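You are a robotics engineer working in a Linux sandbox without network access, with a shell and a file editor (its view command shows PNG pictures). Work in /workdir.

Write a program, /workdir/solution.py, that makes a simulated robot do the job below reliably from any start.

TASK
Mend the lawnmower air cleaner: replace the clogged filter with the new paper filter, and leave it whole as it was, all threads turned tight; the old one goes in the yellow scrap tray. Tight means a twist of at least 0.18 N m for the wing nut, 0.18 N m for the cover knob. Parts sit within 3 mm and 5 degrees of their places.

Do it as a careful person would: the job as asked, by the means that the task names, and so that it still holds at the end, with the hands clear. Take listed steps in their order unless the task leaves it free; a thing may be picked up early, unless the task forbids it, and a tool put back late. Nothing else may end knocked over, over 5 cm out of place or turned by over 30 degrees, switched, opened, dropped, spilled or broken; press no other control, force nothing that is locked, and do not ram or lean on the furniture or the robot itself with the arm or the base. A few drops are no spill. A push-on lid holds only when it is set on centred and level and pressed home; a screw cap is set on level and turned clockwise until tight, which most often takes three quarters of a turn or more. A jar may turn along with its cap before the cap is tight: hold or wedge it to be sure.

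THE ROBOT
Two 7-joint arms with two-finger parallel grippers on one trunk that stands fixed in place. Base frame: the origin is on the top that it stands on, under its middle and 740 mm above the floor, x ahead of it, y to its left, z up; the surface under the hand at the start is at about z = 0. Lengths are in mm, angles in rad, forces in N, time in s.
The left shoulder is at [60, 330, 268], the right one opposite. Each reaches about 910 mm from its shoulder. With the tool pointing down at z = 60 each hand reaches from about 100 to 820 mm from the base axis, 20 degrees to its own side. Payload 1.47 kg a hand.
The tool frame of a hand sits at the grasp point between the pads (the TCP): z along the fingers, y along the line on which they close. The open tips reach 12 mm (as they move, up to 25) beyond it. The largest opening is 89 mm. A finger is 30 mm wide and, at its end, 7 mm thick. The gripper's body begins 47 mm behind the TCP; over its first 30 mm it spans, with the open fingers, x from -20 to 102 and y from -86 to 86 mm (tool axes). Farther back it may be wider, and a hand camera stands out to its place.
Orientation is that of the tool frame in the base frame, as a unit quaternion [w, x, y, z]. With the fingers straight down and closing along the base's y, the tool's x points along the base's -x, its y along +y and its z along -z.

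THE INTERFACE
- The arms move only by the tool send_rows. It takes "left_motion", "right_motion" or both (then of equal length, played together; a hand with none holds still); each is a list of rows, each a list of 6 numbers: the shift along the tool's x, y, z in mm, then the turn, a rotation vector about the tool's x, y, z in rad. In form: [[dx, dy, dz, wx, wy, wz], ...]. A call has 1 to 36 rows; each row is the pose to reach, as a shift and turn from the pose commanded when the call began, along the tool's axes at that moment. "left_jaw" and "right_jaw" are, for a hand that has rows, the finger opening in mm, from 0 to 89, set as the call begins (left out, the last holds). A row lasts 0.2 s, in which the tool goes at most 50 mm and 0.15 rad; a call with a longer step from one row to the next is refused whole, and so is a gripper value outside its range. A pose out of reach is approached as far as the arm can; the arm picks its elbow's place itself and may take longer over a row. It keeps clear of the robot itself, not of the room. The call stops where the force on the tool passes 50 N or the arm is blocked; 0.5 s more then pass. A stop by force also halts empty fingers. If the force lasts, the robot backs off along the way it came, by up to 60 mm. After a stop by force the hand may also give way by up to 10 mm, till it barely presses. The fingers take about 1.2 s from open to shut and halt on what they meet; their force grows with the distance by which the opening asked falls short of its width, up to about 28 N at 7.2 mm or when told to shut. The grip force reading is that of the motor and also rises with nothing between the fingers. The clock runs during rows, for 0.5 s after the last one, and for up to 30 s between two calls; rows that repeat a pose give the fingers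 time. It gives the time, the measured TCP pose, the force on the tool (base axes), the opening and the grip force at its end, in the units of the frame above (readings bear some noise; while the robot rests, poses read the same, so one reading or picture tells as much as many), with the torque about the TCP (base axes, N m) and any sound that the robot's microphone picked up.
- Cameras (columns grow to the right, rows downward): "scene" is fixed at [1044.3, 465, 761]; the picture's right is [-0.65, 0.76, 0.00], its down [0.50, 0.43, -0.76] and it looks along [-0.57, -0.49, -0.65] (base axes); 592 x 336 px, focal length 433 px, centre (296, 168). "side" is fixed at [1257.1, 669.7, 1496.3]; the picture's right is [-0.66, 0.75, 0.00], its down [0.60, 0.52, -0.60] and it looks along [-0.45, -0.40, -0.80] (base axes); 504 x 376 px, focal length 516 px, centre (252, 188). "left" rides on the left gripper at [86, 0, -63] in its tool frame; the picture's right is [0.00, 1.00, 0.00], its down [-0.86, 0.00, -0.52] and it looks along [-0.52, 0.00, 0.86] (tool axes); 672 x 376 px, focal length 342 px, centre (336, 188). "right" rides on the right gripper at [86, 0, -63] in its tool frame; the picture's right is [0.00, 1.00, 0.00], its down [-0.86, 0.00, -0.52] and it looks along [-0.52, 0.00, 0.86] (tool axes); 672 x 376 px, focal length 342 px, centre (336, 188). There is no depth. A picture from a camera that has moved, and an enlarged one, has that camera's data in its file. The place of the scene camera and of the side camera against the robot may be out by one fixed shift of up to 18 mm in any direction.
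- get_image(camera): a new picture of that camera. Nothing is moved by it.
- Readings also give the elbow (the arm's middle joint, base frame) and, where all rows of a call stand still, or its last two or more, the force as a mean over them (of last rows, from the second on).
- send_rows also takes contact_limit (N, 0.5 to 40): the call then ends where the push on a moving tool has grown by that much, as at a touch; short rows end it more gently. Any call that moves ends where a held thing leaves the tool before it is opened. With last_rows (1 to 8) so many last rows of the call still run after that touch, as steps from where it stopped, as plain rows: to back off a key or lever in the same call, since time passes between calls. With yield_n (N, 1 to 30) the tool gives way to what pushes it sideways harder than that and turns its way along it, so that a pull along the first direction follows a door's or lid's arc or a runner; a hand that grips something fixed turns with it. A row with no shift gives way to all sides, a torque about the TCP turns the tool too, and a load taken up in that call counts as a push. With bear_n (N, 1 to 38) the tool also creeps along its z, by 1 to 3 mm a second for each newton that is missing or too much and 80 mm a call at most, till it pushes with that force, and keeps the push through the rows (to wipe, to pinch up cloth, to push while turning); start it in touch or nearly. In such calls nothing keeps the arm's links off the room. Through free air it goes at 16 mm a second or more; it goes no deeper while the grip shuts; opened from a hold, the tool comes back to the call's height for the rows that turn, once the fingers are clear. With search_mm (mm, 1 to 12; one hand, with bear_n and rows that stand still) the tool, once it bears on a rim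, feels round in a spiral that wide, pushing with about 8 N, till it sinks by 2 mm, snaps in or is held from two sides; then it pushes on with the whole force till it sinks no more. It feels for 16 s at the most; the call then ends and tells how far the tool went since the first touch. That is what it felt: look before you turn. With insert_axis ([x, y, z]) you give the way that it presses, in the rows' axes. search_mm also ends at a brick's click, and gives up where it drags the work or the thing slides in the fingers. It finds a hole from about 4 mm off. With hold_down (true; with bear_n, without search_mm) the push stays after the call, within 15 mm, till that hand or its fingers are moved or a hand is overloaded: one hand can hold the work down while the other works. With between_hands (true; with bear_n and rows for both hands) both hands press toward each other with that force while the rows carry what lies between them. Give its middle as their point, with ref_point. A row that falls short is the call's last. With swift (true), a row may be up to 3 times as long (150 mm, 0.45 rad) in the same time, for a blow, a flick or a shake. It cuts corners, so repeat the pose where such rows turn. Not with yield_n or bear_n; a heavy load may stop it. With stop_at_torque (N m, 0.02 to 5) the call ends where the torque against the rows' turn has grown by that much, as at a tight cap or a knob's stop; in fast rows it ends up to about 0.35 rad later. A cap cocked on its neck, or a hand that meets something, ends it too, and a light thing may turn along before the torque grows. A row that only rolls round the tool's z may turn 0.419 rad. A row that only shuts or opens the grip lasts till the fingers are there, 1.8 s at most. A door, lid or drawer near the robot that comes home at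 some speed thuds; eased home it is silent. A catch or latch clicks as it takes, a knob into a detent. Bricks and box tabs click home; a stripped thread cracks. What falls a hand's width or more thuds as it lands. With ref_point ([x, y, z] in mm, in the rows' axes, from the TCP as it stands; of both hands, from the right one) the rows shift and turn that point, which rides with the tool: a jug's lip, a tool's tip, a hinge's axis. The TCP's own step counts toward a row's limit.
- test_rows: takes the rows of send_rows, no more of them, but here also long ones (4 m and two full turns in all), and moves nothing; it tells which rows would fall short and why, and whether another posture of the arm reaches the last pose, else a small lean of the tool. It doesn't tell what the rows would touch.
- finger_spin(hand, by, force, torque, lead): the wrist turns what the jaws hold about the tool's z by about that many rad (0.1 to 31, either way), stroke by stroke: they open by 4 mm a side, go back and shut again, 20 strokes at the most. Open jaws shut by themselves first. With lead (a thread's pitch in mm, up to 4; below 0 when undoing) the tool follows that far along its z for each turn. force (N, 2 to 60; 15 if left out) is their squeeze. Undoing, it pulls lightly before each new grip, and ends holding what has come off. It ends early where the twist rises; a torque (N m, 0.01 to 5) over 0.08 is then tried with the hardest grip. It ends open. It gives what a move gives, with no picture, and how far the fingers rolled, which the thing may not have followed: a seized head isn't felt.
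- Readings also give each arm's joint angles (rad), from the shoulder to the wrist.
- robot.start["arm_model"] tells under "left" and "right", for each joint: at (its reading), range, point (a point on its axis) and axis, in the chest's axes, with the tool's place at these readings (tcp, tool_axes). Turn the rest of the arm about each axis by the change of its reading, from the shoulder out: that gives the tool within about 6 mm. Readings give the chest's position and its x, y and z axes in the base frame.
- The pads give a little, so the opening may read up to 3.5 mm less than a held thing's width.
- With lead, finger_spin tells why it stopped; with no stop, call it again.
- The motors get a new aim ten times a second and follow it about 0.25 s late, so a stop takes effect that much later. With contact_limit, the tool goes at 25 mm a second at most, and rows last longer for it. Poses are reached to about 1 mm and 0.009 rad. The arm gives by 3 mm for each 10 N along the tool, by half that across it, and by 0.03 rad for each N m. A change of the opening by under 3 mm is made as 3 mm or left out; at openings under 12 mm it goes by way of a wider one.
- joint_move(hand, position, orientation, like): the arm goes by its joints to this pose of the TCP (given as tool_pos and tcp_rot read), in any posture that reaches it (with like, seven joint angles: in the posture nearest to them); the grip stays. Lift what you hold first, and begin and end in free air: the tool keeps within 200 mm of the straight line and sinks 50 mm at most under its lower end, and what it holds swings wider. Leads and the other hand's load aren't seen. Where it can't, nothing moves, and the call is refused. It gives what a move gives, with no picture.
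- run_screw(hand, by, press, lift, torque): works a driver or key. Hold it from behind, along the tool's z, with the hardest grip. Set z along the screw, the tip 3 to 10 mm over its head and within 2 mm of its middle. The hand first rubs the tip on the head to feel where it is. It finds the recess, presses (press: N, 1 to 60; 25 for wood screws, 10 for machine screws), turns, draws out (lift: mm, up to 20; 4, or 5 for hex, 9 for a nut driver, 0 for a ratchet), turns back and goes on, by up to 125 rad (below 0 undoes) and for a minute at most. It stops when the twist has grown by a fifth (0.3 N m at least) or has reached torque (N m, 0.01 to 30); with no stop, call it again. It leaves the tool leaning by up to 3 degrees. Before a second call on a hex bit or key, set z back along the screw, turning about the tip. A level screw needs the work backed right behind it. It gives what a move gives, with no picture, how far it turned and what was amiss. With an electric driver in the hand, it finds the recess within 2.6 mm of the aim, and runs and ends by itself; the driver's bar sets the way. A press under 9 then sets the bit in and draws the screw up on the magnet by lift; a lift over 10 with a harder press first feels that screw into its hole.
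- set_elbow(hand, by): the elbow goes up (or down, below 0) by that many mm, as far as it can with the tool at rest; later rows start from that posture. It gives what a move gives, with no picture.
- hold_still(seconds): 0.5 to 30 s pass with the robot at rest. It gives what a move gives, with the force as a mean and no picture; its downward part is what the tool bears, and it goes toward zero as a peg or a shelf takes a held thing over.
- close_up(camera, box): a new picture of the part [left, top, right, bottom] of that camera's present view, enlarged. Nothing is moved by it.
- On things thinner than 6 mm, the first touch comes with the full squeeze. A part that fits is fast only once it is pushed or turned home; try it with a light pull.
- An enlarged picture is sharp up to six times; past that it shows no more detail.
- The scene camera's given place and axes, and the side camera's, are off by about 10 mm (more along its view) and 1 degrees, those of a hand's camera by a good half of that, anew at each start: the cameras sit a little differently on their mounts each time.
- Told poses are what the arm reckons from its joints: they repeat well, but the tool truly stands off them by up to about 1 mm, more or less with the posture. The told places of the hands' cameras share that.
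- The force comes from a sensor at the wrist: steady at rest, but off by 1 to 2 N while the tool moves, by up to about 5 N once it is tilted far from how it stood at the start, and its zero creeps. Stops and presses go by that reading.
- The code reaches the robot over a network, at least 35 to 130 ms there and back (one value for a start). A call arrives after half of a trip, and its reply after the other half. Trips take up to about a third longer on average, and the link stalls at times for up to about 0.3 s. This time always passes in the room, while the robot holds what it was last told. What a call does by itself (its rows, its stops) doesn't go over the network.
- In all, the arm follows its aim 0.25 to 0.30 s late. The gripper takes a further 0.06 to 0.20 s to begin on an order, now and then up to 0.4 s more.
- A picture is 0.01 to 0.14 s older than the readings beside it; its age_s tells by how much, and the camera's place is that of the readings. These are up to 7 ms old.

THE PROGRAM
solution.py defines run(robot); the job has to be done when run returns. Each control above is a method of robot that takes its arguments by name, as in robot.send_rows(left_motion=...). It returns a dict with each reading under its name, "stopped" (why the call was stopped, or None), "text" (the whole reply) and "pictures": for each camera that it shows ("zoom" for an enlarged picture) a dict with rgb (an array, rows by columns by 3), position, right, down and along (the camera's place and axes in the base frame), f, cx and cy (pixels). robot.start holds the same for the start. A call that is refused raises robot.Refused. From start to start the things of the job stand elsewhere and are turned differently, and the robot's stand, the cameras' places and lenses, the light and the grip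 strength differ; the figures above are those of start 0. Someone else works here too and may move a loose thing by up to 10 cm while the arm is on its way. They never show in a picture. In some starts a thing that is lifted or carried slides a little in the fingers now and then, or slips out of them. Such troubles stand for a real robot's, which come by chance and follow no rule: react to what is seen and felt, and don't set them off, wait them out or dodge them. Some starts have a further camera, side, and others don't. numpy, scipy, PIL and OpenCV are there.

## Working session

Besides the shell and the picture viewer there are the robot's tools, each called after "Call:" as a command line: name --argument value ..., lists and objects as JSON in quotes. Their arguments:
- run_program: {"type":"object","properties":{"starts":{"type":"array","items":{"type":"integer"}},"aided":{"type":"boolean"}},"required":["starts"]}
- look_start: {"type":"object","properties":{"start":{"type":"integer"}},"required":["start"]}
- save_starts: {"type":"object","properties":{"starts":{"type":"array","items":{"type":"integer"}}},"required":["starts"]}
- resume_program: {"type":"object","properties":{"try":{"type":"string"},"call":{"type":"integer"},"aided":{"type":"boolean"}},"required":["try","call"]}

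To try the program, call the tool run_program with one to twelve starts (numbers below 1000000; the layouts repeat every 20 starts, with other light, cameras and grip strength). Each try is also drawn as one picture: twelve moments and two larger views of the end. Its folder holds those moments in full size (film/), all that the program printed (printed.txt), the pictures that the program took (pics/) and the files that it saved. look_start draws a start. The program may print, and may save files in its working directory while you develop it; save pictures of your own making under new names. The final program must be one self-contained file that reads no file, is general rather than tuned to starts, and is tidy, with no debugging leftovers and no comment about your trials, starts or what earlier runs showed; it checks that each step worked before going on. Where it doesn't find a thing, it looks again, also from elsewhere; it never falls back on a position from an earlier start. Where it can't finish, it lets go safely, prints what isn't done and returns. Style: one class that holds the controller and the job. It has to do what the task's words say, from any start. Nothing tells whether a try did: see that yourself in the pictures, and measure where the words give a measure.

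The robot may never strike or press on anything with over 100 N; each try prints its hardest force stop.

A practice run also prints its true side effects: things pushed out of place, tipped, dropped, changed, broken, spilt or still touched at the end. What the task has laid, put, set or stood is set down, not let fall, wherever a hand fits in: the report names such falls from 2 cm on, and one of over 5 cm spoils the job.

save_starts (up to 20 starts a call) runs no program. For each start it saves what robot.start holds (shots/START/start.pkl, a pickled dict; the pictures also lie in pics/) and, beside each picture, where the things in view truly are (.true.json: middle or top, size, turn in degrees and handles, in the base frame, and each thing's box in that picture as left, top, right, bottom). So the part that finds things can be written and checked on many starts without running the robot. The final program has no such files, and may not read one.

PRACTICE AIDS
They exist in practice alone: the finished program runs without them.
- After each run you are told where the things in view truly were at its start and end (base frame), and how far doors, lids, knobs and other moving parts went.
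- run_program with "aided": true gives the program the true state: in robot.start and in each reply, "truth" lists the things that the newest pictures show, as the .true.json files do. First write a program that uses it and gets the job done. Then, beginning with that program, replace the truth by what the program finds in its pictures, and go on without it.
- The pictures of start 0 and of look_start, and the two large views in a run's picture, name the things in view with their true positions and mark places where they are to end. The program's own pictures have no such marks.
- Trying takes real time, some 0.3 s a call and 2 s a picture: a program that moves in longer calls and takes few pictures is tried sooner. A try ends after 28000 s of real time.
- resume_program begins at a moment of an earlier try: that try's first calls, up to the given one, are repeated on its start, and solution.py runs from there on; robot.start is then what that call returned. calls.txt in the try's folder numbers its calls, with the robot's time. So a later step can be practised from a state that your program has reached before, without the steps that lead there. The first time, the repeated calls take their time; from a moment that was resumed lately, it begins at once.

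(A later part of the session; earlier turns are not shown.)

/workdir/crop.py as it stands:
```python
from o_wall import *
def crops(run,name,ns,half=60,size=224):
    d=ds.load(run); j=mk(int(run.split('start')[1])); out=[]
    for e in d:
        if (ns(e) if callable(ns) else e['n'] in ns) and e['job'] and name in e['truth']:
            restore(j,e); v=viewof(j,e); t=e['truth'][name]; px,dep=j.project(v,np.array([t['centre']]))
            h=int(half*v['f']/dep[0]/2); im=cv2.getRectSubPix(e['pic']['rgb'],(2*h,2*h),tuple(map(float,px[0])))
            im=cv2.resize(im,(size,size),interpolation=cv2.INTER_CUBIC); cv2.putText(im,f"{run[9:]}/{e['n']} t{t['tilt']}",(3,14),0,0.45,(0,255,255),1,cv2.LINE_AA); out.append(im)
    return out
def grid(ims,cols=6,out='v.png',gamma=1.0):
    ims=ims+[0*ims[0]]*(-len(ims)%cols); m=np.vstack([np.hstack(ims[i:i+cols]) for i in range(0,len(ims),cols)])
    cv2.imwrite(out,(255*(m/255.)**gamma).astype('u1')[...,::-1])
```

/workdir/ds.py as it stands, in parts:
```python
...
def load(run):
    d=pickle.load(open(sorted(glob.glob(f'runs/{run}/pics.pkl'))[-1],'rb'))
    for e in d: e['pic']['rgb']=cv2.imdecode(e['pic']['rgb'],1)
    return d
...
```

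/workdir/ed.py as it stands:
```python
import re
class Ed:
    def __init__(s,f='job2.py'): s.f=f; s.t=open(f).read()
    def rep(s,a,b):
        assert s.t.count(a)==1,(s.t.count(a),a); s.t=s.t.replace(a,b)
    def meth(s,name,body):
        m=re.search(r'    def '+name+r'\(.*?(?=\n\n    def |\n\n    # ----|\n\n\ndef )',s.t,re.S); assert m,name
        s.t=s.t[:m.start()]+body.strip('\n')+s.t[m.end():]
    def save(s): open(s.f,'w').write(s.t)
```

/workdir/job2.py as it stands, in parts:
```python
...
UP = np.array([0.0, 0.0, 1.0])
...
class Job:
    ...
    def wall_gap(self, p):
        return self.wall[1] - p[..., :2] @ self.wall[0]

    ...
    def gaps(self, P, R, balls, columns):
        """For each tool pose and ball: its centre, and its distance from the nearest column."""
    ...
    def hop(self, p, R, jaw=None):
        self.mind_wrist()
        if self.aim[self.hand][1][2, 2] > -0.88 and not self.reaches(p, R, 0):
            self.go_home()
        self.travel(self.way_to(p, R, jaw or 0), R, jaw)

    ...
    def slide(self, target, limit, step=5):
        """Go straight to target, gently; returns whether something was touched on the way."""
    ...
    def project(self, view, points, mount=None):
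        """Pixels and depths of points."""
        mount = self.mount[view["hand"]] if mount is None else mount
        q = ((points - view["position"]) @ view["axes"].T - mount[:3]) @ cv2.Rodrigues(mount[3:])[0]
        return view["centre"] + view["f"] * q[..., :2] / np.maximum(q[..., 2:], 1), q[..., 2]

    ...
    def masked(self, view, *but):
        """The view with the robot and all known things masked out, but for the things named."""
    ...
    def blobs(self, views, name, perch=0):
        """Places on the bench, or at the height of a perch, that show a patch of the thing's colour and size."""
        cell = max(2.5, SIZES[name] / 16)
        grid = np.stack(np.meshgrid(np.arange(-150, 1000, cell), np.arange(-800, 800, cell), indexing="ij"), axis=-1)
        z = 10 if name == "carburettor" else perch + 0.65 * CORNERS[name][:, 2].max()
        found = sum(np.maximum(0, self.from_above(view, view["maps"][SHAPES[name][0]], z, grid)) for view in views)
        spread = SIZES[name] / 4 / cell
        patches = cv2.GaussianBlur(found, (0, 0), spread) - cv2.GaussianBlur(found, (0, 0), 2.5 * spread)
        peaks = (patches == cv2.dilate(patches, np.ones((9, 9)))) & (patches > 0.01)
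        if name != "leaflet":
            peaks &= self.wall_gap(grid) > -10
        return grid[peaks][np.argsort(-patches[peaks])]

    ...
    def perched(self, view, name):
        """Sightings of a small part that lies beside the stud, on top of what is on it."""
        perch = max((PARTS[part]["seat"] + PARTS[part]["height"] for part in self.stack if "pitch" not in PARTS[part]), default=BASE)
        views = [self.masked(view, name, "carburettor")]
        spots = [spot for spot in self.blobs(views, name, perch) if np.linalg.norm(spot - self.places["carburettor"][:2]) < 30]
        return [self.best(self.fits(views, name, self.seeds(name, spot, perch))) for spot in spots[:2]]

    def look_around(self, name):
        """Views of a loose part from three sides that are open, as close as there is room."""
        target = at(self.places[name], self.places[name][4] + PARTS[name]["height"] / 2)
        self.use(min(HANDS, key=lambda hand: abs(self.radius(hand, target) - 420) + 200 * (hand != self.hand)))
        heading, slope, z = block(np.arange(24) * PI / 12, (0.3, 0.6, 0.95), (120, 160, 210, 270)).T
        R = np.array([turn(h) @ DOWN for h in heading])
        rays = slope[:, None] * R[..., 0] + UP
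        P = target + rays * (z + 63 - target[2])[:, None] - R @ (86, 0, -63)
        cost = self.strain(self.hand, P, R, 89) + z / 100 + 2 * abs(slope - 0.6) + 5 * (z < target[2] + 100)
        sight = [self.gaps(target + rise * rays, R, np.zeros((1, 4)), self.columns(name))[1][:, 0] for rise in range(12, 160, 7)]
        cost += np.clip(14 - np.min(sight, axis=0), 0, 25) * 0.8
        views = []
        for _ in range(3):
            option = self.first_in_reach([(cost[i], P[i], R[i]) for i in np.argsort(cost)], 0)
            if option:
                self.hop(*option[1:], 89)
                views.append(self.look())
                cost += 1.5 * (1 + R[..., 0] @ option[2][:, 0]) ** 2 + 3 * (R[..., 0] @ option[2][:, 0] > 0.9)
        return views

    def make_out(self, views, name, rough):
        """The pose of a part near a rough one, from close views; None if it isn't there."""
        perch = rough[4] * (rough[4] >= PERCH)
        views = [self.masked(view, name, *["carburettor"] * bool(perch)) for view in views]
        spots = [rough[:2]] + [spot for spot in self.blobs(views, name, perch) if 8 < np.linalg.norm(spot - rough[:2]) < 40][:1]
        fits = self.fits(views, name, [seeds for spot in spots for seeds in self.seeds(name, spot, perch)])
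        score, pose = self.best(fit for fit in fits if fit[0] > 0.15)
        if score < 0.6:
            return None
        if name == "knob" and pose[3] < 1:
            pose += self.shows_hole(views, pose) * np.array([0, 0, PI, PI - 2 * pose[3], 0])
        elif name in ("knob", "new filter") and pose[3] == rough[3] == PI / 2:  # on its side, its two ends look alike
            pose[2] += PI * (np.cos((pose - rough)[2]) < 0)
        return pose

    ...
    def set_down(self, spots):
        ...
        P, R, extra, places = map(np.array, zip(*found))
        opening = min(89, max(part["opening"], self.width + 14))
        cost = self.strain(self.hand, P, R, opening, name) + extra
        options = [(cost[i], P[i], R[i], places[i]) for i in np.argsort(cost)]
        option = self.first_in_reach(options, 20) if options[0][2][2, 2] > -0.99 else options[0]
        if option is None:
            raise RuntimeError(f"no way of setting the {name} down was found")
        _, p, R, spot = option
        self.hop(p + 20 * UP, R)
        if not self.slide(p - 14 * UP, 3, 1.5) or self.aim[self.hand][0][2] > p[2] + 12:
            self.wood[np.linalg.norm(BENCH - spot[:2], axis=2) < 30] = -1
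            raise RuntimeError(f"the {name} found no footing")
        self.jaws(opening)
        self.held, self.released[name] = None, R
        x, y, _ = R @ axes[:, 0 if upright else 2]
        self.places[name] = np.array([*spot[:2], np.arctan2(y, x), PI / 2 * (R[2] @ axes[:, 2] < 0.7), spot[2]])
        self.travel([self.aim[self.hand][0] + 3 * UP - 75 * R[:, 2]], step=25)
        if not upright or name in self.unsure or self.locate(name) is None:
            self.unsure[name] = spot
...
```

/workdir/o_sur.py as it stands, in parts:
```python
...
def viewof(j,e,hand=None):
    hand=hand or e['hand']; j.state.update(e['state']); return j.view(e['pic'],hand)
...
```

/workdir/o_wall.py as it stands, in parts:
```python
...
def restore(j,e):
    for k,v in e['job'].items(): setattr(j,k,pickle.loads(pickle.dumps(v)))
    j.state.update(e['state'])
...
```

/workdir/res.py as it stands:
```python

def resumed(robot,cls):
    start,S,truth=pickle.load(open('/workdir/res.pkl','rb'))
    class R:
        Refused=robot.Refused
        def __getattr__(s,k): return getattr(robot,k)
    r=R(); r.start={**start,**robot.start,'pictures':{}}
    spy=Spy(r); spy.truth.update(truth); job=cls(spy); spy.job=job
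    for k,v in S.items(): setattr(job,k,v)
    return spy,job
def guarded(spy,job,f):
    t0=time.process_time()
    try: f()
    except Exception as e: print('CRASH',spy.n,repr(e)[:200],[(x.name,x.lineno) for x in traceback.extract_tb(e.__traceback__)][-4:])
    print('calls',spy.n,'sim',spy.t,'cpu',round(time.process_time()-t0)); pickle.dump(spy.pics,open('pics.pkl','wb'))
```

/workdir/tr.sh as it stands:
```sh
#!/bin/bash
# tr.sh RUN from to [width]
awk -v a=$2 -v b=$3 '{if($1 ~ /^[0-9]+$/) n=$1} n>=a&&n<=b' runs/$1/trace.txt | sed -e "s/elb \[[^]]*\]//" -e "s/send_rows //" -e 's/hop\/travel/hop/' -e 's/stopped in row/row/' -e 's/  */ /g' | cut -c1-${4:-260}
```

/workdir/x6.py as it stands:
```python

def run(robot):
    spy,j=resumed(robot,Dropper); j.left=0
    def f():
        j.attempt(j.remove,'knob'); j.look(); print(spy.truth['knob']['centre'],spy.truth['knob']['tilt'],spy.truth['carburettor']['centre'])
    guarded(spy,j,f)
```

```bash
cd /workdir && ./tr.sh 051_start209 0 300 230 | grep -v "NOTE knob" | head -150
```

```text
STEP remove ('knob',)
1 get_image fetch/examine/examine/look taken
2 187.8 l view_carburettor/look_at_stud/hop [242.3 -27.1 227.8] lean 0.0 q [ 0. 1.1 -0. ] F [0.1, 0.1, -0.2] Tz 0.0 w 45.6 None 
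3 get_image on_stud/view_carburettor/look_at_stud/look taken
 NOTE carburettor 0.61 0.22 d[-1.4 -0.8] h260/-99.0 tip0.0 z0 | 0.61 0.22 d[-1.3 -0.8] h260/-99.0 tip0.0 z0
4 get_image fetch/examine/examine/look taken
5 test_rows examine/look_around/first_in_reach/reaches every row is in reach
6 191.7 l examine/look_around/hop [234. -61.8 270.5] lean 0.0 q [ 0. 1.2 -0.9] F [0.3, -0.2, -0.2] Tz 0.0 w 88.8 None 
7 get_image examine/examine/look_around/look taken
8 test_rows examine/look_around/first_in_reach/reaches every row is in reach
9 194.6 l examine/look_around/hop [ 294.6 -101.8 269.9] lean 0.0 q [-0. 1.2 0.3] F [-0.3, 0.2, -0.1] Tz -0.01 w 88.8 None 
10 get_image examine/examine/look_around/look taken
11 test_rows examine/look_around/first_in_reach/reaches every row is in reach
12 199.5 l examine/look_around/hop [169.6 -28.6 270.3] lean 0.0 q [ 0. 1.2 -2.1] F [0.1, 0.0, -0.1] Tz 0.0 w 88.8 None 
13 get_image examine/examine/look_around/look taken
14 test_rows sightings/<genexpr>/tour/reaches every row is in reach
15 208.5 l <genexpr>/tour/hop [314.2 -74.5 320.1] lean 0.0 q [ 0. 1.4 -1.6] F [0.0, 0.1, 0.1] Tz -0.01 w 88.8 None 
16 get_image sightings/<genexpr>/tour/look taken
17 test_rows sightings/<genexpr>/tour/reaches every row is in reach
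18 210.8 l <genexpr>/tour/hop [313.8 -74.5 320. ] lean 0.0 q [-0. 1.4 0. ] F [-0.1, -0.1, 0.0] Tz -0.01 w 88.8 None 
19 get_image sightings/<genexpr>/tour/look taken
20 test_rows sightings/<genexpr>/tour/reaches every row is in reach
21 214.1 l <genexpr>/tour/hop [314. -73.9 319.9] lean 0.0 q [0. 1.4 1.6] F [-0.1, 0.1, -0.1] Tz 0.0 w 88.8 None 
22 get_image sightings/<genexpr>/tour/look taken
23 test_rows examine/look_around/first_in_reach/reaches every row is in reach
24 219.5 l examine/look_around/hop [439.3 204.4 120.1] lean 0.0 q [-0.1 0.8 0.4] F [-0.1, 0.0, 0.3] Tz 0.0 w 88.8 None 
25 get_image examine/examine/look_around/look taken
26 test_rows examine/look_around/first_in_reach/reaches every row is in reach
27 221.6 l examine/look_around/hop [476.9 260.2 120.5] lean 0.0 q [0. 0.8 0.9] F [0.2, -0.2, 0.0] Tz 0.0 w 88.8 None 
28 get_image examine/examine/look_around/look taken
29 test_rows examine/look_around/first_in_reach/reaches every row is in reach
30 226.7 l examine/look_around/hop [459.7 135.2 120.5] lean 0.0 q [ 0. 0.8 -0.6] F [0.5, -0.1, 0.3] Tz 0.0 w 88.8 None 
31 get_image examine/examine/look_around/look taken
32 test_rows sightings/<genexpr>/tour/reaches every row is in reach
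33 236.1 l <genexpr>/tour/hop [ 408.2 -109.3 319.4] lean 0.0 q [ 0.1 1.4 -1.6] F [0.1, 0.0, 0.1] Tz 0.0 w 88.8 None 
34 get_image sightings/<genexpr>/tour/look taken
35 test_rows sightings/<genexpr>/tour/reaches every row is in reach
36 239.6 l <genexpr>/tour/hop [ 408. -108.4 319.9] lean 0.0 q [0.2 1.5 1.5] F [-0.1, -0.2, 0.1] Tz 0.0 w 88.8 None 
37 get_image sightings/<genexpr>/tour/look taken
38 test_rows examine/look_around/first_in_reach/reaches every row is in reach
39 246.9 l examine/look_around/hop [ 73.8 -76. 120.2] lean 0.0 q [-0. 0.8 0.2] F [0.1, 0.2, 0.2] Tz 0.0 w 88.8 None 
40 get_image examine/examine/look_around/look taken
41 test_rows examine/look_around/first_in_reach/reaches every row is in reach
42 251.2 l examine/look_around/hop [ 99.6 -28.7 159.6] lean 0.01 q [-0. 0.9 2.3] F [0.0, 0.0, 0.2] Tz 0.0 w 88.8 None 
43 get_image examine/examine/look_around/look taken
44 test_rows examine/look_around/first_in_reach/reaches every row is in reach
45 258.5 l examine/look_around/hop [103.8 -58.5 119.9] lean 0.0 q [-0.1 0.8 -1.6] F [0.2, 0.0, 0.4] Tz 0.0 w 88.8 None 
46 get_image examine/examine/look_around/look taken
47 test_rows sightings/<genexpr>/tour/reaches every row is in reach
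48 265.0 l <genexpr>/tour/hop [264.9 72.8 320.1] lean 0.01 q [-0.3 1.5 -1.3] F [0.5, 0.2, -0.3] Tz 0.0 w 88.8 None 
49 get_image sightings/<genexpr>/tour/look taken
50 test_rows examine/look_around/first_in_reach/reaches every row is in reach
51 271.1 l examine/look_around/hop [129.3 -74. 120.1] lean 0.0 q [-0. 0.8 0.9] F [0.0, 0.0, 0.3] Tz 0.0 w 88.8 None 
52 get_image examine/examine/look_around/look taken
53 test_rows examine/look_around/first_in_reach/reaches every row is in reach
54 276.4 l examine/look_around/hop [ 96.5 -65.8 120.7] lean 0.0 q [-0. 0.8 -1.7] F [0.0, 0.0, 0.1] Tz 0.0 w 88.8 None 
55 get_image examine/examine/look_around/look taken
56 test_rows examine/look_around/first_in_reach/reaches every row is in reach
57 283.7 l examine/look_around/hop [126.6 -52. 120. ] lean 0.0 q [0. 0.8 2.2] F [0.0, 0.1, -0.1] Tz 0.0 w 88.8 None 
58 get_image examine/examine/look_around/look taken
59 test_rows sightings/<genexpr>/tour/reaches every row is in reach
60 290.4 l <genexpr>/tour/hop [265.2 71.3 319.2] lean 0.0 q [-0.1 1.4 1.7] F [0.0, -0.2, 0.0] Tz 0.0 w 88.8 None 
61 get_image sightings/<genexpr>/tour/look taken
62 test_rows examine/look_around/first_in_reach/reaches every row is in reach
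63 296.0 l examine/look_around/hop [ 261.2 -212.8 119.7] lean 0.0 q [0. 0.9 0.9] F [0.1, 0.0, 0.0] Tz 0.0 w 88.8 None 
64 get_image examine/examine/look_around/look taken
65 test_rows examine/look_around/first_in_reach/reaches every row is in reach
66 299.7 l examine/look_around/hop [ 221.9 -130.3 210.4] lean 0.0 q [0. 1.1 2.3] F [0.3, -0.6, -0.1] Tz -0.01 w 88.8 None 
67 get_image examine/examine/look_around/look taken
68 test_rows examine/look_around/first_in_reach/reaches left hand would fall short: row 11, 12, 13, 14, 15, 16, 17, 18, 19 (row 11: the arm would meet the other arm; short by 9.0 mm and 0.227 rad; another posture of the arm reache
69 test_rows examine/look_around/first_in_reach/reaches every row is in reach
70 307.8 l examine/look_around/hop [ -26.9 -133.8 270.1] lean 0.0 q [-0. 1.2 -1.6] F [0.0, 0.2, 0.0] Tz -0.01 w 88.8 None 
71 308.5 l examine/look_around/hop [ -28.2 -135.3 270.5] lean 0.0 q [-0. 1.2 -1.6] F [0.1, 0.0, 0.0] Tz -0.01 w 88.8 None 
72 get_image examine/examine/look_around/look taken
73 test_rows examine/look_around/first_in_reach/reaches every row is in reach
74 314.9 l examine/look_around/hop [150.6 -39.9 119.4] lean 0.0 q [-0.1 0.8 -1.8] F [0.0, -0.1, 0.2] Tz 0.0 w 88.8 None 
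75 get_image examine/examine/look_around/look taken
76 test_rows examine/look_around/first_in_reach/reaches every row is in reach
77 322.9 l examine/look_around/hop [203.2 21.2 209.2] lean 0.0 q [0.1 1.1 2.1] F [0.0, -0.1, -0.2] Tz -0.01 w 88.8 None 
78 323.6 l examine/look_around/hop [204.8 22.7 210.1] lean 0.0 q [0.1 1.1 2.1] F [-0.1, -0.1, -0.3] Tz -0.01 w 88.8 None 
79 get_image examine/examine/look_around/look taken
80 test_rows examine/look_around/first_in_reach/reaches every row is in reach
81 328.6 l examine/look_around/hop [151.2 -10.6 119.3] lean 0.0 q [-0. 0.7 0.3] F [-0.1, 0.1, -0.1] Tz -0.01 w 88.8 None 
82 get_image examine/examine/look_around/look taken
83 339.0 l use/stow/hop [387.6 668.5 398.6] lean 0.01 q [-0.5 1.7 0.4] F [-0.1, 0.0, 0.0] Tz -0.01 w 88.8 None 
84 340.1 set_elbow l <genexpr>/tour/use/stow [387.5 667.4 398.5] lean 0.0 q [-0.1 1.6 0.1] F [-0.1, 0.0, -0.2] Tz -0.01 w 88.8 None ['left hand out of reach, approached as far as the arm can: row 1']
85 test_rows sightings/<genexpr>/tour/reaches every row is in reach
86 344.8 r <genexpr>/tour/hop [313.1 -73.8 319.7] lean 0.0 q [0.3 1.4 1.3] F [0.2, 0.3, 0.0] Tz 0.0 w 88.8 None 
87 get_image sightings/<genexpr>/tour/look taken
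88 test_rows examine/look_around/first_in_reach/reaches right hand would fall short: row 17, 18, 19, 20, 21, 22, 23 (row 17: the arm would meet the robot's body; short by 8.0 mm and 0.07 rad; another posture of the arm reaches the
89 test_rows examine/look_around/first_in_reach/reaches right hand would fall short: row 14, 15, 16, 17, 18, 19, 20, 21 (row 14: the arm would meet the robot's body; short by 28.0 mm and 0.175 rad; another posture of the arm reach
90 test_rows examine/look_around/first_in_reach/reaches right hand would fall short: row 13, 14, 15, 16, 17, 18, 19, 20, 21 (row 13: the arm would meet the robot's body; short by 8.0 mm and 0.052 rad; another posture of the arm re
91 test_rows examine/look_around/first_in_reach/reaches right hand would fall short: row 12, 13, 14, 15, 16, 17, 18, 19 (row 12: the arm would meet the robot's body; short by 9.0 mm and 0.052 rad; another posture of the arm reache
92 test_rows examine/look_around/first_in_reach/reaches right hand would fall short: row 13, 14, 15, 16, 17, 18, 19 (row 13: the arm would meet the robot's body; short by 28.0 mm and 0.157 rad; another posture of the arm reaches t
93 test_rows examine/look_around/first_in_reach/reaches right hand would fall short: row 13, 14, 15, 16, 17, 18, 19, 20, 21 (row 13: the arm would meet the robot's body; short by 47.0 mm and 0.262 rad; another posture of the arm r
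94 test_rows examine/look_around/first_in_reach/reaches right hand would fall short: row 14, 15, 16, 17, 18, 19, 20, 21, 22, 23 (row 14: the arm would meet the robot's body; short by 30.0 mm and 0.227 rad; another posture of the a
95 test_rows examine/look_around/first_in_reach/reaches right hand would fall short: row 12, 13, 14, 15, 16, 17, 18, 19 (row 12: the arm would meet the robot's body; short by 49.0 mm and 0.227 rad; another posture of the arm reach
96 test_rows examine/look_around/first_in_reach/reaches every row is in reach
97 350.1 r examine/look_around/hop [ 64.5 -121.7 160.1] lean 0.0 q [0.8 1.5 1.3] F [0.2, 0.8, -0.3] Tz 0.01 w 88.8 None 
98 get_image examine/examine/look_around/look taken
99 test_rows examine/look_around/first_in_reach/reaches right hand would fall short: row 16, 17, 18, 19, 20, 21, 22, 23, 24, 25, 26, 27, 28, 29, 30 (row 16: the arm would meet the robot's body; short by 7.0 mm and 0.14 rad; anothe
100 test_rows examine/look_around/first_in_reach/reaches right hand would fall short: row 19, 20, 21, 22, 23, 24, 25, 26, 27, 28, 29, 30, 31, 32, 33, 34, 35 (row 19: the arm would meet the robot's body; short by 7.0 mm and 0.122 r
101 test_rows examine/look_around/first_in_reach/reaches right hand would fall short: row 8, 9, 10, 11, 12, 13, 14, 15, 16, 17, 18, 19, 20, 21, 22, 23, 24, 25, 26, 27, 28, 29, 30 (row 8: the arm would meet the robot's body; short 
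102 test_rows examine/look_around/first_in_reach/reaches right hand would fall short: row 17, 18, 19, 20, 21, 22, 23, 24, 25, 26, 27, 28, 29, 30, 31, 32, 33, 34 (row 17: the arm would meet the robot's body; short by 6.0 mm and 0.1
103 test_rows examine/look_around/first_in_reach/reaches right hand would fall short: row 15, 16, 17, 18, 19, 20, 21, 22, 23, 24, 25, 26, 27, 28, 29, 30, 31, 32, 33, 34 (row 15: the arm would meet the robot's body; short by 8.0 mm
104 test_rows examine/look_around/first_in_reach/reaches right hand would fall short: row 19, 20, 21, 22, 23, 24, 25, 26, 27, 28, 29, 30, 31, 32, 33, 34 (row 19: the arm would meet the robot's body; short by 10.0 mm and 0.122 rad;
105 test_rows examine/look_around/first_in_reach/reaches right hand would fall short: row 11, 12, 13, 14, 15, 16, 17, 18, 19, 20, 21, 22, 23, 24, 25, 26, 27, 28, 29, 30, 31, 32, 33 (row 11: the arm would meet the robot's body; sho
106 test_rows examine/look_around/first_in_reach/reaches right hand would fall short: row 10, 11, 12, 13, 14, 15, 16, 17, 18, 19 (row 10: the arm would meet the robot's body; short by 5.0 mm and 0.122 rad; another posture of the a
107 test_rows examine/look_around/first_in_reach/reaches right hand would fall short: row 10, 11, 12, 13, 14, 15, 16, 17, 18, 19 (row 10: the arm would meet the robot's body; short by 3.0 mm and 0.052 rad; another posture of the a
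108 test_rows examine/look_around/first_in_reach/reaches right hand would fall short: row 10, 11, 12, 13, 14, 15, 16, 17, 18, 19 (row 10: the arm would meet the robot's body; short by 22.0 mm and 0.279 rad; another posture of the 
109 test_rows examine/look_around/first_in_reach/reaches right hand would fall short: row 12, 13, 14, 15, 16, 17, 18, 19, 20, 21, 22, 23, 24, 25, 26, 27, 28, 29, 30, 31, 32, 33, 34 (row 12: the arm would meet the robot's body; sho
110 test_rows examine/look_around/first_in_reach/reaches right hand would fall short: row 10, 11, 12, 13, 14, 15, 16, 17, 18, 19 (row 10: the arm would meet the robot's body; short by 10.0 mm and 0.314 rad; another posture of the 
111 test_rows examine/look_around/first_in_reach/reaches every row is in reach
112 358.7 r examine/look_around/hop [-222.8 -172.8 271.2] lean 0.0 q [ 0.4 1.4 -1.3] F [0.3, 0.3, -0.1] Tz 0.0 w 88.8 None 
113 359.5 r examine/look_around/hop [-228.6 -173.8 271.3] lean 0.0 q [ 0.4 1.3 -1.4] F [0.6, 0.4, -0.2] Tz 0.0 w 88.8 None 
114 get_image examine/examine/look_around/look taken
115 test_rows examine/look_around/first_in_reach/reaches right hand would fall short: row 6, 7, 8, 9 (row 6: the arm would meet the robot's body; short by 14.0 mm and 0.035 rad; another posture of the arm reaches the last pose)
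116 test_rows examine/look_around/first_in_reach/reaches every row is in reach
117 362.0 r examine/look_around/hop [-153.6 -62.3 160.5] lean 0.0 q [ 0.3 0.9 -1.2] F [0.1, 0.8, -0.5] Tz -0.01 w 88.8 None 
118 get_image examine/examine/look_around/look taken
119 test_rows sightings/<genexpr>/tour/reaches right hand would fall short: row 9, 10, 11, 12, 13, 14, 15, 16, 17, 18, 19, 20, 21, 22, 23, 24, 25, 26 (row 9: the arm would meet the robot's body; short by 13.0 mm and 0.052 rad; ano
120 test_rows sightings/<genexpr>/tour/reaches right hand would fall short: row 10, 11, 12, 13, 14, 15, 16, 17, 18, 19, 20, 21 (row 10: the arm would meet the robot's body; short by 45.0 mm and 0.14 rad; another posture of the arm
121 test_rows sightings/<genexpr>/tour/reaches right hand would fall short: row 7, 8, 9, 10, 11, 12, 13, 14, 15, 16, 17, 18 (row 7: the arm would meet the robot's body; short by 13.0 mm and 0.052 rad; another posture of the arm re
122 test_rows sightings/<genexpr>/tour/reaches right hand would fall short: row 10, 11, 12, 13, 14, 15, 16, 17, 18, 19, 20 (row 10: the arm would meet the robot's body; short by 40.0 mm and 0.122 rad; another posture of the arm re
123 368.1 r use/stow/hop [-110.5 -84.9 400.4] lean 0.0 q [ 0.2 1.7 -1.4] F [0.4, 0.4, -0.3] Tz 0.0 w 88.8 None ["right hand out of reach, approached as far as the arm can: row 11 (row 11: the arm would meet the robot's body; short
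124 368.9 r stow/hop/go_home [-111. -85. 400.3] lean 0.0 q [ 0.2 1.7 -1.4] F [0.3, 0.4, -0.2] Tz -0.01 w 88.8 None 
REFUSED joint_move hop/go_home/take_posture it found no way there; nothing moved
125 371.0 joint_move r hop/go_home/take_posture [ 48.3 -18.5 405.5] lean 0.14 q [ 0.1 1.6 -0.9] F [0.0, 0.4, -0.5] Tz 0.0 w 88.8 None 
126 372.9 joint_move r hop/go_home/take_posture [ 361.6 -165.9 394.4] lean 0.0 q [ 0. 1.6 -0. ] F [0.3, 0.5, -0.3] Tz 0.02 w 88.8 None 
TROUBLE a pose was out of reach
127 get_image fetch/examine/examine/look taken
128 378.4 r use/stow/hop [ 387.1 -667.6 401.1] lean 0.0 q [ 0. 1.6 -0. ] F [0.4, 0.4, -0.1] Tz 0.0 w 88.8 None 
129 379.3 set_elbow r examine/examine/use/stow [ 388. -666.7 400.5] lean 0.0 q [ 0. 1.6 -0. ] F [0.5, 0.4, -0.3] Tz 0.01 w 88.8 None ['right hand out of reach, approached as far as the arm can: row 1']
130 384.7 l view_carburettor/look_at_stud/hop [241.1 -27.9 229. ] lean 0.0 q [-0. 1.1 0. ] F [-0.2, -0.5, 0.0] Tz -0.01 w 88.8 None 
131 get_image on_stud/view_carburettor/look_at_stud/look taken
 NOTE carburettor 0.61 0.21 d[-1.4 -0.9] h261/-99.0 tip0.0 z0 | 0.61 0.21 d[-1.4 -0.8] h261/-99.0 tip0.0 z0
132 get_image fetch/examine/examine/look taken
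133 test_rows sightings/<genexpr>/tour/reaches every row is in reach
134 389.8 l <genexpr>/tour/hop [314. -74. 320.9] lean 0.0 q [ 0. 1.4 -1.6] F [0.0, -0.2, 0.1] Tz -0.01 w 88.8 None 
135 get_image sightings/<genexpr>/tour/look taken
136 test_rows examine/look_around/first_in_reach/reaches every row is in reach
137 392.4 l examine/look_around/hop [232.6 -61.6 269.5] lean 0.0 q [-0. 1.2 -0.9] F [-0.1, -0.4, 0.1] Tz -0.01 w 88.8 None 
138 get_image examine/examine/look_around/look taken
139 test_rows examine/look_around/first_in_reach/reaches every row is in reach
140 395.4 l examine/look_around/hop [ 295. -102.1 270.9] lean 0.0 q [0. 1.2 0.3] F [-0.1, -0.2, -0.2] Tz -0.01 w 88.8 None 
141 get_image examine/examine/look_around/look taken
142 test_rows examine/look_around/first_in_reach/reaches every row is in reach
143 400.3 l examine/look_around/hop [169. -28.8 269.8] lean 0.0 q [-0. 1.2 -2.1] F [-0.1, -0.1, 0.2] Tz -0.01 w 88.8 None 
144 get_image examine/examine/look_around/look taken
145 test_rows sightings/<genexpr>/tour/reaches every row is in reach
```

```bash
cd /workdir && awk '{if($1 ~ /^[0-9]+$/) n=$1} (n==4||n==13||n==144||n==132||(n>=245&&n<=257))' runs/051_start209/trace.txt | grep -v "hop\|test_rows" | cut -c1-420 | awk '/get_image/{c=0} c++<3'; cat > t_x.py <<'EOF'
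from o_ex import *
import pickle
d=pickle.load(open('runs/051_start209/pics.pkl','rb'))
ims=[]
j=mk(209)
for e in d:
    if e['n'] in (4,7,10,13,138,141,144):
        e['pic']['rgb']=cv2.imdecode(e['pic']['rgb'],1)
        restore(j,e); v=viewof(j,e); t=e['truth']['knob']; px,dep=j.project(v,np.array([t['centre']]))
        h=int(90*v['f']/dep[0]/2); im=cv2.getRectSubPix(e['pic']['rgb'],(2*h,2*h),tuple(map(float,px[0])))
        ims.append(cv2.resize(im,(224,224),interpolation=cv2.INTER_CUBIC))
        m=cv2.getRectSubPix(j.masked(v,'knob','carburettor')['maps']['black'],(2*h,2*h),tuple(map(float,px[0])))
        ims.append(cv2.resize(np.dstack([m*127+128]*3).astype('u1'),(224,224)))
grid(ims[:12],6,gamma=0.7)
EOF
python t_x.py
```

```text
4 get_image fetch/examine/examine/look taken
   NOTE knob 0.49 0.12 d[-5.6  5.3] h0/-160.0 tip0.0 z154 | 0.49 0.18 d[-3.  -0.5] h324/-160.0 tip0.4 z154 | 0.47 0.15 d[-1.2 -0.8] h277/-160.0 tip0.4 z154 | 0.46 0.11 d[-2.   0.2] h170/-160.0 tip1.6 z154
13 get_image examine/examine/look_around/look taken
   NOTE knob 0.33 0.12 d[ 1.  -0.4] h320/-160.0 tip0.4 z154 | 0.33 0.11 d[ 1.  -0.4] h-40/-160.0 tip0.4 z154 | 0.33 0.12 d[ 0.4 -2.1] h321/-160.0 tip0.4 z154 | 0.32 0.12 d[ 1.3 -1. ] h27/-160.0 tip0.4 z154 | 0.31 0.12 d[ 0.1 -2. ] h219/-160.0 tip0.4 z154 | 0.30 0.12 d[ 4.  -1.3] h5/-160.0 tip1.6 z154 | 0.30 0.11 d[-2.3 -1.2] h185/-160.0 tip1.6 z154 | 0.30 0.14 d[-1.6  1.8] h115/-160.0 tip1.6 z154 | 0.30 0.11 d[-2.2 -
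   NOTE knob 0.13 0.20 d[-193.4   63.3] h53/-160.0 tip1.6 z0 | 0.05 0.18 d[-196.3   62.7] h235/-160.0 tip1.6 z0 | 0.03 0.14 d[-197.4   59. ] h-0/-160.0 tip0.0 z0 | 0.03 0.17 d[-197.3   58.2] h180/-160.0 tip0.4 z0
132 get_image fetch/examine/examine/look taken
   NOTE knob 0.48 0.13 d[-7.7  3.5] h0/-160.0 tip0.0 z154 | 0.48 0.19 d[-3.2 -0.3] h323/-160.0 tip0.4 z154 | 0.45 0.13 d[-2.1  0.2] h171/-160.0 tip1.6 z154 | 0.45 0.15 d[-2.5  0.6] h252/-160.0 tip0.4 z154
144 get_image examine/examine/look_around/look taken
   NOTE knob 0.33 0.13 d[ 0.7 -0.7] h30/-160.0 tip0.4 z154 | 0.32 0.13 d[ 0.7 -0.4] h320/-160.0 tip0.4 z154 | 0.32 0.14 d[ 0.2 -0.7] h254/-160.0 tip0.4 z154 | 0.30 0.12 d[ 0.2 -0.4] h98/-160.0 tip0.4 z154 | 0.30 0.12 d[-1.2  0.3] h103/-160.0 tip1.6 z154 | 0.30 0.12 d[ 1.6 -0.4] h-0/-160.0 tip1.6 z154 | 0.30 0.13 d[-1.  -0.5] h178/-160.0 tip1.6 z154 | 0.30 0.13 d[-0.8 -0.9] h296/-160.0 tip1.6 z154 | 0.26 0.10 d[1.9 0.
   NOTE knob 0.12 0.18 d[-187.8   58.5] h49/-160.0 tip1.6 z0 | 0.05 0.15 d[-193.7   59.9] h237/-160.0 tip1.6 z0 | 0.03 0.15 d[-197.2   57.4] h169/-160.0 tip0.4 z0 | 0.03 0.16 d[-197.3   57.3] h166/-160.0 tip0.4 z0
245 get_image fetch/examine/examine/look taken
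   NOTE knob 0.49 0.18 d[-3.2 -0.2] h324/-160.0 tip0.4 z154 | 0.48 0.12 d[-5.6  5.6] h0/-160.0 tip0.0 z154 | 0.46 0.17 d[-2.3  0.8] h257/-160.0 tip0.4 z154 | 0.45 0.11 d[ 0.3 -0. ] h-8/-160.0 tip1.6 z154
248 get_image sightings/<genexpr>/tour/look taken
   NOTE knob 0.00 0.18 d[ 20.1 -38.2] h179/-160.0 tip1.6 z12 | 0.21 0.24 d[ 22.1 -38.6] h-7/-160.0 tip1.6 z12 | 0.21 0.22 d[ 22.2 -38.3] h354/-160.0 tip1.6 z12 | 0.16 0.04 d[ 22.2 -35.2] h97/-160.0 tip1.6 z12
251 get_image examine/examine/look_around/look taken
254 get_image examine/examine/look_around/look taken
257 get_image examine/examine/look_around/look taken
   NOTE knob 0.34 0.13 d[ 0.9 -0.3] h319/-160.0 tip0.4 z154 | 0.32 0.12 d[ 1.3 -1.1] h28/-160.0 tip0.4 z154 | 0.32 0.14 d[-0.3 -0.6] h252/-160.0 tip0.4 z154 | 0.30 0.12 d[-0.8  0.2] h103/-160.0 tip1.6 z154 | 0.30 0.12 d[ 3.9 -1.4] h4/-160.0 tip1.6 z154 | 0.30 0.13 d[-0.8 -0.7] h172/-160.0 tip1.6 z154 | 0.30 0.12 d[-0.3 -0.5] h107/-160.0 tip0.4 z154 | 0.30 0.13 d[-0.7 -0.8] h294/-160.0 tip1.6 z154 | 0.24 0.10 d[2.8 0.
   NOTE hole [0.08 0.   0.19]
```

View /workdir/v.png

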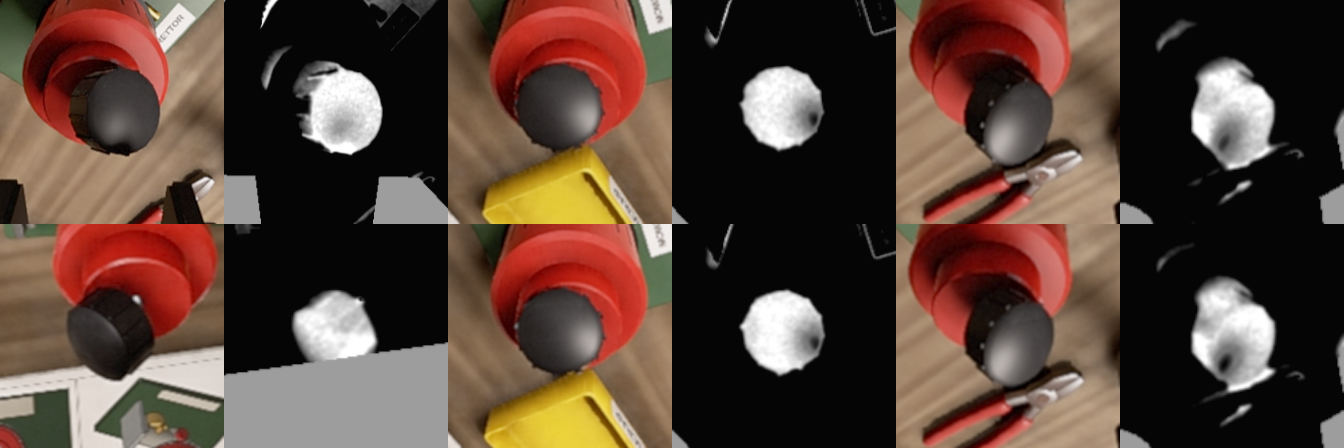

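```bash
cd /workdir && cat > p27.py <<'EOF'
from ed import *
e=Ed()
e.rep('''        views = [self.masked(view, name, *["carburettor"] * bool(perch)) for view in views]''','''        views = [self.masked(view, *(self.places if perch else [name])) for view in views]''')
e.rep('''        if score < 0.6:
            return None''','''        if score < (0.5 if perch else 0.6):
            return None''')
e.rep('''        views = [self.masked(view, name, "carburettor")]
        spots = [spot for spot in self.blobs(views, name, perch)''','''        views = [self.masked(view, name, *self.places)]
        spots = [spot for spot in self.blobs(views, name, perch)''')
e.rep('''            peaks &= self.wall_gap(grid) > -10''','''            peaks &= (self.wall_gap(grid) > -10) & (np.linalg.norm(grid, axis=2) > 75)''')
e.rep('''        sight = [self.gaps(''','''        cost += np.maximum(0, np.maximum(130 - np.linalg.norm(P[:, :2], axis=1), -P[:, 0])) / 5  # not behind the mast
        sight = [self.gaps(''')
e.save()
EOF
python p27.py && cat job2.py dbg2.py har2.py res.py x6.py > solution.py
```

```text
(no output)
```

Call:
resume_program --try "050_start209" --call 66 --aided true

```text
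start 209: the program ran to its end; ended at 289 s after 49 calls; force stops 0; side effects: ac knob is still touched; picture: runs/052_start209/film.png
truly, at the start (base frame, mm): mower carburettor middle [248.0, -37.0, 84.0], turned -100.0 degrees; paper filter middle [359.0, -242.0, 26.0], turned 120.0 degrees; air filter cover middle [248.0, -37.0, 113.0], turned -100.0 degrees; cover knob middle [248.0, -37.0, 163.0], turned -100.0 degrees; yellow scrap tray top [358.0, 170.0, 4.0], turned -90.0 degrees; yellow scrap tray middle [358.0, 170.0, 18.0], turned -90.0 degrees; leaflet middle [555.0, -86.0, 133.0], turned -92.0 degrees
truly, at the end (base frame, mm): mower carburettor middle [249.0, -37.0, 84.0], turned -99.0 degrees; paper filter middle [359.0, -242.0, 26.0], turned 120.0 degrees; air filter cover middle [248.0, -37.0, 113.0], turned -100.0 degrees; cover knob middle [173.0, 98.0, 15.0], turned -93.0 degrees; yellow scrap tray top [358.0, 170.0, 4.0], turned -90.0 degrees; pliers middle [48.0, 150.0, 8.0], turned -92.0 degrees; yellow scrap tray middle [358.0, 170.0, 18.0], turned -90.0 degrees; leaflet middle [555.0, -86.0, 133.0], turned -92.0 degrees
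 40P(!est 24 d1 c13) {c22 the knob found no footing} {c25 the knob found no footing} {c28 the knob found no footing} {c31 the knob found no footing} {c34 the knob found no footing} {c37 the knob found no footing} {c40 the knob found no footing} {c43 the knob found no footing} {c46 the knob found no footing} {c49 the knob found no footing}CRASH 49 RuntimeError('the knob found no footing') [('guarded', 1493), ('f', 1500), ('attempt', 1471)]
calls 49 sim 288.9 cpu 7
```

```bash
cd /workdir && ./tr.sh 052_start209 13 32 260 | cut -c1-260
```

```text
13 get_image examine/examine/look_around/look taken
 NOTE knob 0.35 0.14 d[ 0.6 -1.2] h248/-160.0 tip0.4 z154 | 0.35 0.14 d[-1. -0.8] h242/-160.0 tip0.4 z154 | 0.34 0.11 d[-0.2 0.1] h47/-160.0 tip0.4 z154 | 0.33 0.12 d[ 0.6 -1.7] h312/-160.0 tip1.6 z154 | 0.33 0.13 d[-1.1 0.1] h129/-160.0 tip1.6 z154 | 0.32 0.1
 NOTE hole [0. 0.09 0.29]
14 test_rows fetch/pick/first_in_reach/reaches every row is in reach
15 203.4 l fetch/pick/hop [237.2 -65.5 228.7] lean 0.31 q [-0.2 1.4 -0.4] F [0.0, -0.1, 0.8] Tz -0.01 w 52.7 None 
16 204.1 l remove/fetch/pick/travel [237.2 -65.5 228.3] lean 0.31 q [-0.2 1.4 -0.4] F [0.1, -0.1, 0.3] Tz -0.01 w 52.7 None 
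17 207.9 l remove/fetch/pick/slide [244. -53.2 184.4] lean 0.31 q [-0.2 1.2 -0.4] F [0.2, 0.0, 0.2] Tz 0.0 w 52.7 None 
18 209.3 l fetch/pick/shut/jaws [243.6 -53.5 184.8] lean 0.31 q [-0.2 1.2 -0.4] F [-0.1, -0.5, 0.8] Tz 0.0 w 33.6 None 
19 210.3 l pick/lift/<genexpr>/slide [241.6 -56.9 194.2] lean 0.31 q [-0.2 1.3 -0.4] F [0.1, 0.0, 0.0] Tz 0.0 w 33.6 knob in-hand [-1. -0. 14.] tilt 39 yaw -162.0 
20 211.6 l fetch/pick/lift/travel [237.8 -65.6 227.8] lean 0.31 q [-0.2 1.4 -0.4] F [0.2, -0.1, -0.2] Tz 0.0 w 33.6 knob in-hand [ 3. -0. 25.] tilt 48 yaw -164.0 
21 216.2 l fetch/set_down/hop [ 381.6 -108.9 46.2] lean 0.11 q [ 0.1 0.8 -2. ] F [0.1, -0.1, 0.0] Tz 0.0 w 33.6 knob in-hand [ 3. 0. 26.] tilt 24 yaw 140.0 
22 218.1 l remove/fetch/set_down/slide [ 382.4 -108.7 40. ] lean 0.11 q [ 0.1 0.8 -2. ] F [-0.1, 0.0, 0.5] Tz 0.0 w 33.6 knob in-hand [ 3. 0. 24.] tilt 24 yaw 140.0 row 7 (left hand): the force on the tool changed by as much as was asked; the commanded pose no
TROUBLE the knob found no footing
23 218.9 l guarded/recover/jaws [ 382.3 -108.7 40.1] lean 0.11 q [ 0.1 0.8 -2. ] F [0.2, -0.1, 0.2] Tz 0.0 w 33.6 knob in-hand [ 3. 0. 25.] tilt 24 yaw 140.0 
24 220.8 l recover/set_down/hop [391.5 -18.4 47.3] lean 0.11 q [ 0.2 0.6 -1.7] F [-0.3, -0.1, -0.3] Tz 0.0 w 33.6 knob in-hand [ 2. -0. 25.] tilt 23 yaw 173.0 
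25 222.8 l guarded/recover/set_down/slide [391.4 -18.1 39.7] lean 0.11 q [ 0.2 0.6 -1.7] F [0.3, 0.2, 0.6] Tz 0.0 w 33.2 knob in-hand [ 2. -1. 25.] tilt 23 yaw 173.0 row 7 (left hand): the force on the tool changed by as much as was asked; the commanded pose n
TROUBLE the knob found no footing
26 223.6 l guarded/recover/jaws [391.4 -18.1 39.7] lean 0.11 q [ 0.2 0.6 -1.7] F [0.3, 0.2, 0.6] Tz 0.0 w 33.2 knob in-hand [ 2. -1. 25.] tilt 23 yaw 173.0 
27 228.2 l recover/set_down/hop [242.3 121.4 46.6] lean 0.11 q [ 0.2 0.5 -2. ] F [0.2, 0.1, -0.1] Tz 0.0 w 33.2 knob in-hand [ 2. 0. 25.] tilt 23 yaw 158.0 
28 230.2 l guarded/recover/set_down/slide [242.4 121.6 39.8] lean 0.11 q [ 0.2 0.5 -2. ] F [0.2, 0.0, 0.3] Tz 0.0 w 33.2 knob in-hand [ 2. -0. 25.] tilt 22 yaw 158.0 row 7 (left hand): the force on the tool changed by as much as was asked; the commanded pose n
TROUBLE the knob found no footing
29 231.0 l guarded/recover/jaws [242.4 121.6 39.8] lean 0.11 q [ 0.2 0.5 -2. ] F [0.2, -0.1, 0.3] Tz 0.0 w 33.2 knob in-hand [ 2. -0. 25.] tilt 22 yaw 158.0 
30 238.4 l recover/set_down/hop [ 287. -198.6 46.2] lean 0.12 q [-0.4 0.6 0.6] F [0.0, 0.0, -0.1] Tz 0.0 w 32.8 knob in-hand [ 2. -0. 25.] tilt 22 yaw -93.0 
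31 240.5 l guarded/recover/set_down/slide [ 287.9 -198.8 39.2] lean 0.12 q [-0.4 0.6 0.6] F [0.3, 0.0, 0.4] Tz 0.0 w 32.8 knob in-hand [ 2. -1. 25.] tilt 22 yaw -93.0 row 8 (left hand): the force on the tool changed by as much as was asked; the commanded pose 
TROUBLE the knob found no footing
32 241.3 l guarded/recover/jaws [ 287.9 -198.8 39.2] lean 0.12 q [-0.4 0.6 0.6] F [0.3, 0.0, 0.4] Tz 0.0 w 32.8 knob in-hand [ 2. -1. 25.] tilt 22 yaw -93.0 
```

```bash
cd /workdir && cat > p28.py <<'EOF'
from ed import *
e=Ed()
e.rep('''        self.hop(p + 20 * UP, R)
        if not self.slide(p - 14 * UP, 3, 1.5) or self.aim[self.hand][0][2] > p[2] + 12:
''','''        self.hop(p + 24 * UP, R)
        early = 24 if name in self.unsure else 12  # it may have slid down in the fingers
        if not self.slide(p - 14 * UP, 3, 1.5) or self.aim[self.hand][0][2] > p[2] + early:
''')
e.save()
EOF
python p28.py && cat job2.py dbg2.py har2.py res.py x6.py > solution.py
```

```text
(no output)
```

Call:
resume_program --try "050_start209" --call 66 --aided true

```text
start 209: the program ran to its end; ended at 245 s after 41 calls; force stops 0; side effects: none; picture: runs/053_start209/film.png
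truly, at the start (base frame, mm): mower carburettor middle [248.0, -37.0, 84.0], turned -100.0 degrees; paper filter middle [359.0, -242.0, 26.0], turned 120.0 degrees; air filter cover middle [248.0, -37.0, 113.0], turned -100.0 degrees; cover knob middle [248.0, -37.0, 163.0], turned -100.0 degrees; yellow scrap tray top [358.0, 170.0, 4.0], turned -90.0 degrees; yellow scrap tray middle [358.0, 170.0, 18.0], turned -90.0 degrees; leaflet middle [555.0, -86.0, 133.0], turned -92.0 degrees
truly, at the end (base frame, mm): mower carburettor middle [249.0, -37.0, 84.0], turned -99.0 degrees; paper filter middle [359.0, -242.0, 26.0], turned 120.0 degrees; air filter cover middle [248.0, -37.0, 113.0], turned -99.0 degrees; cover knob middle [382.0, -109.0, 10.0], turned 141.0 degrees; yellow scrap tray top [358.0, 170.0, 4.0], turned -90.0 degrees; leaflet middle [555.0, -86.0, 133.0], turned -92.0 degrees; yellow scrap tray middle [358.0, 170.0, 18.0], turned -90.0 degrees; pliers middle [48.0, 150.0, 8.0], turned -92.0 degrees
 40P(!est 24 d1 c16)[382.0, -109.0, 10.0] 0 [249.0, -37.0, 84.0]
calls 41 sim 244.3 cpu 6
```

```bash
cd /workdir && cp job2.py job2_m.py && cat job2.py dbg2.py har2.py > solution.py
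```

```text
(no output)
```

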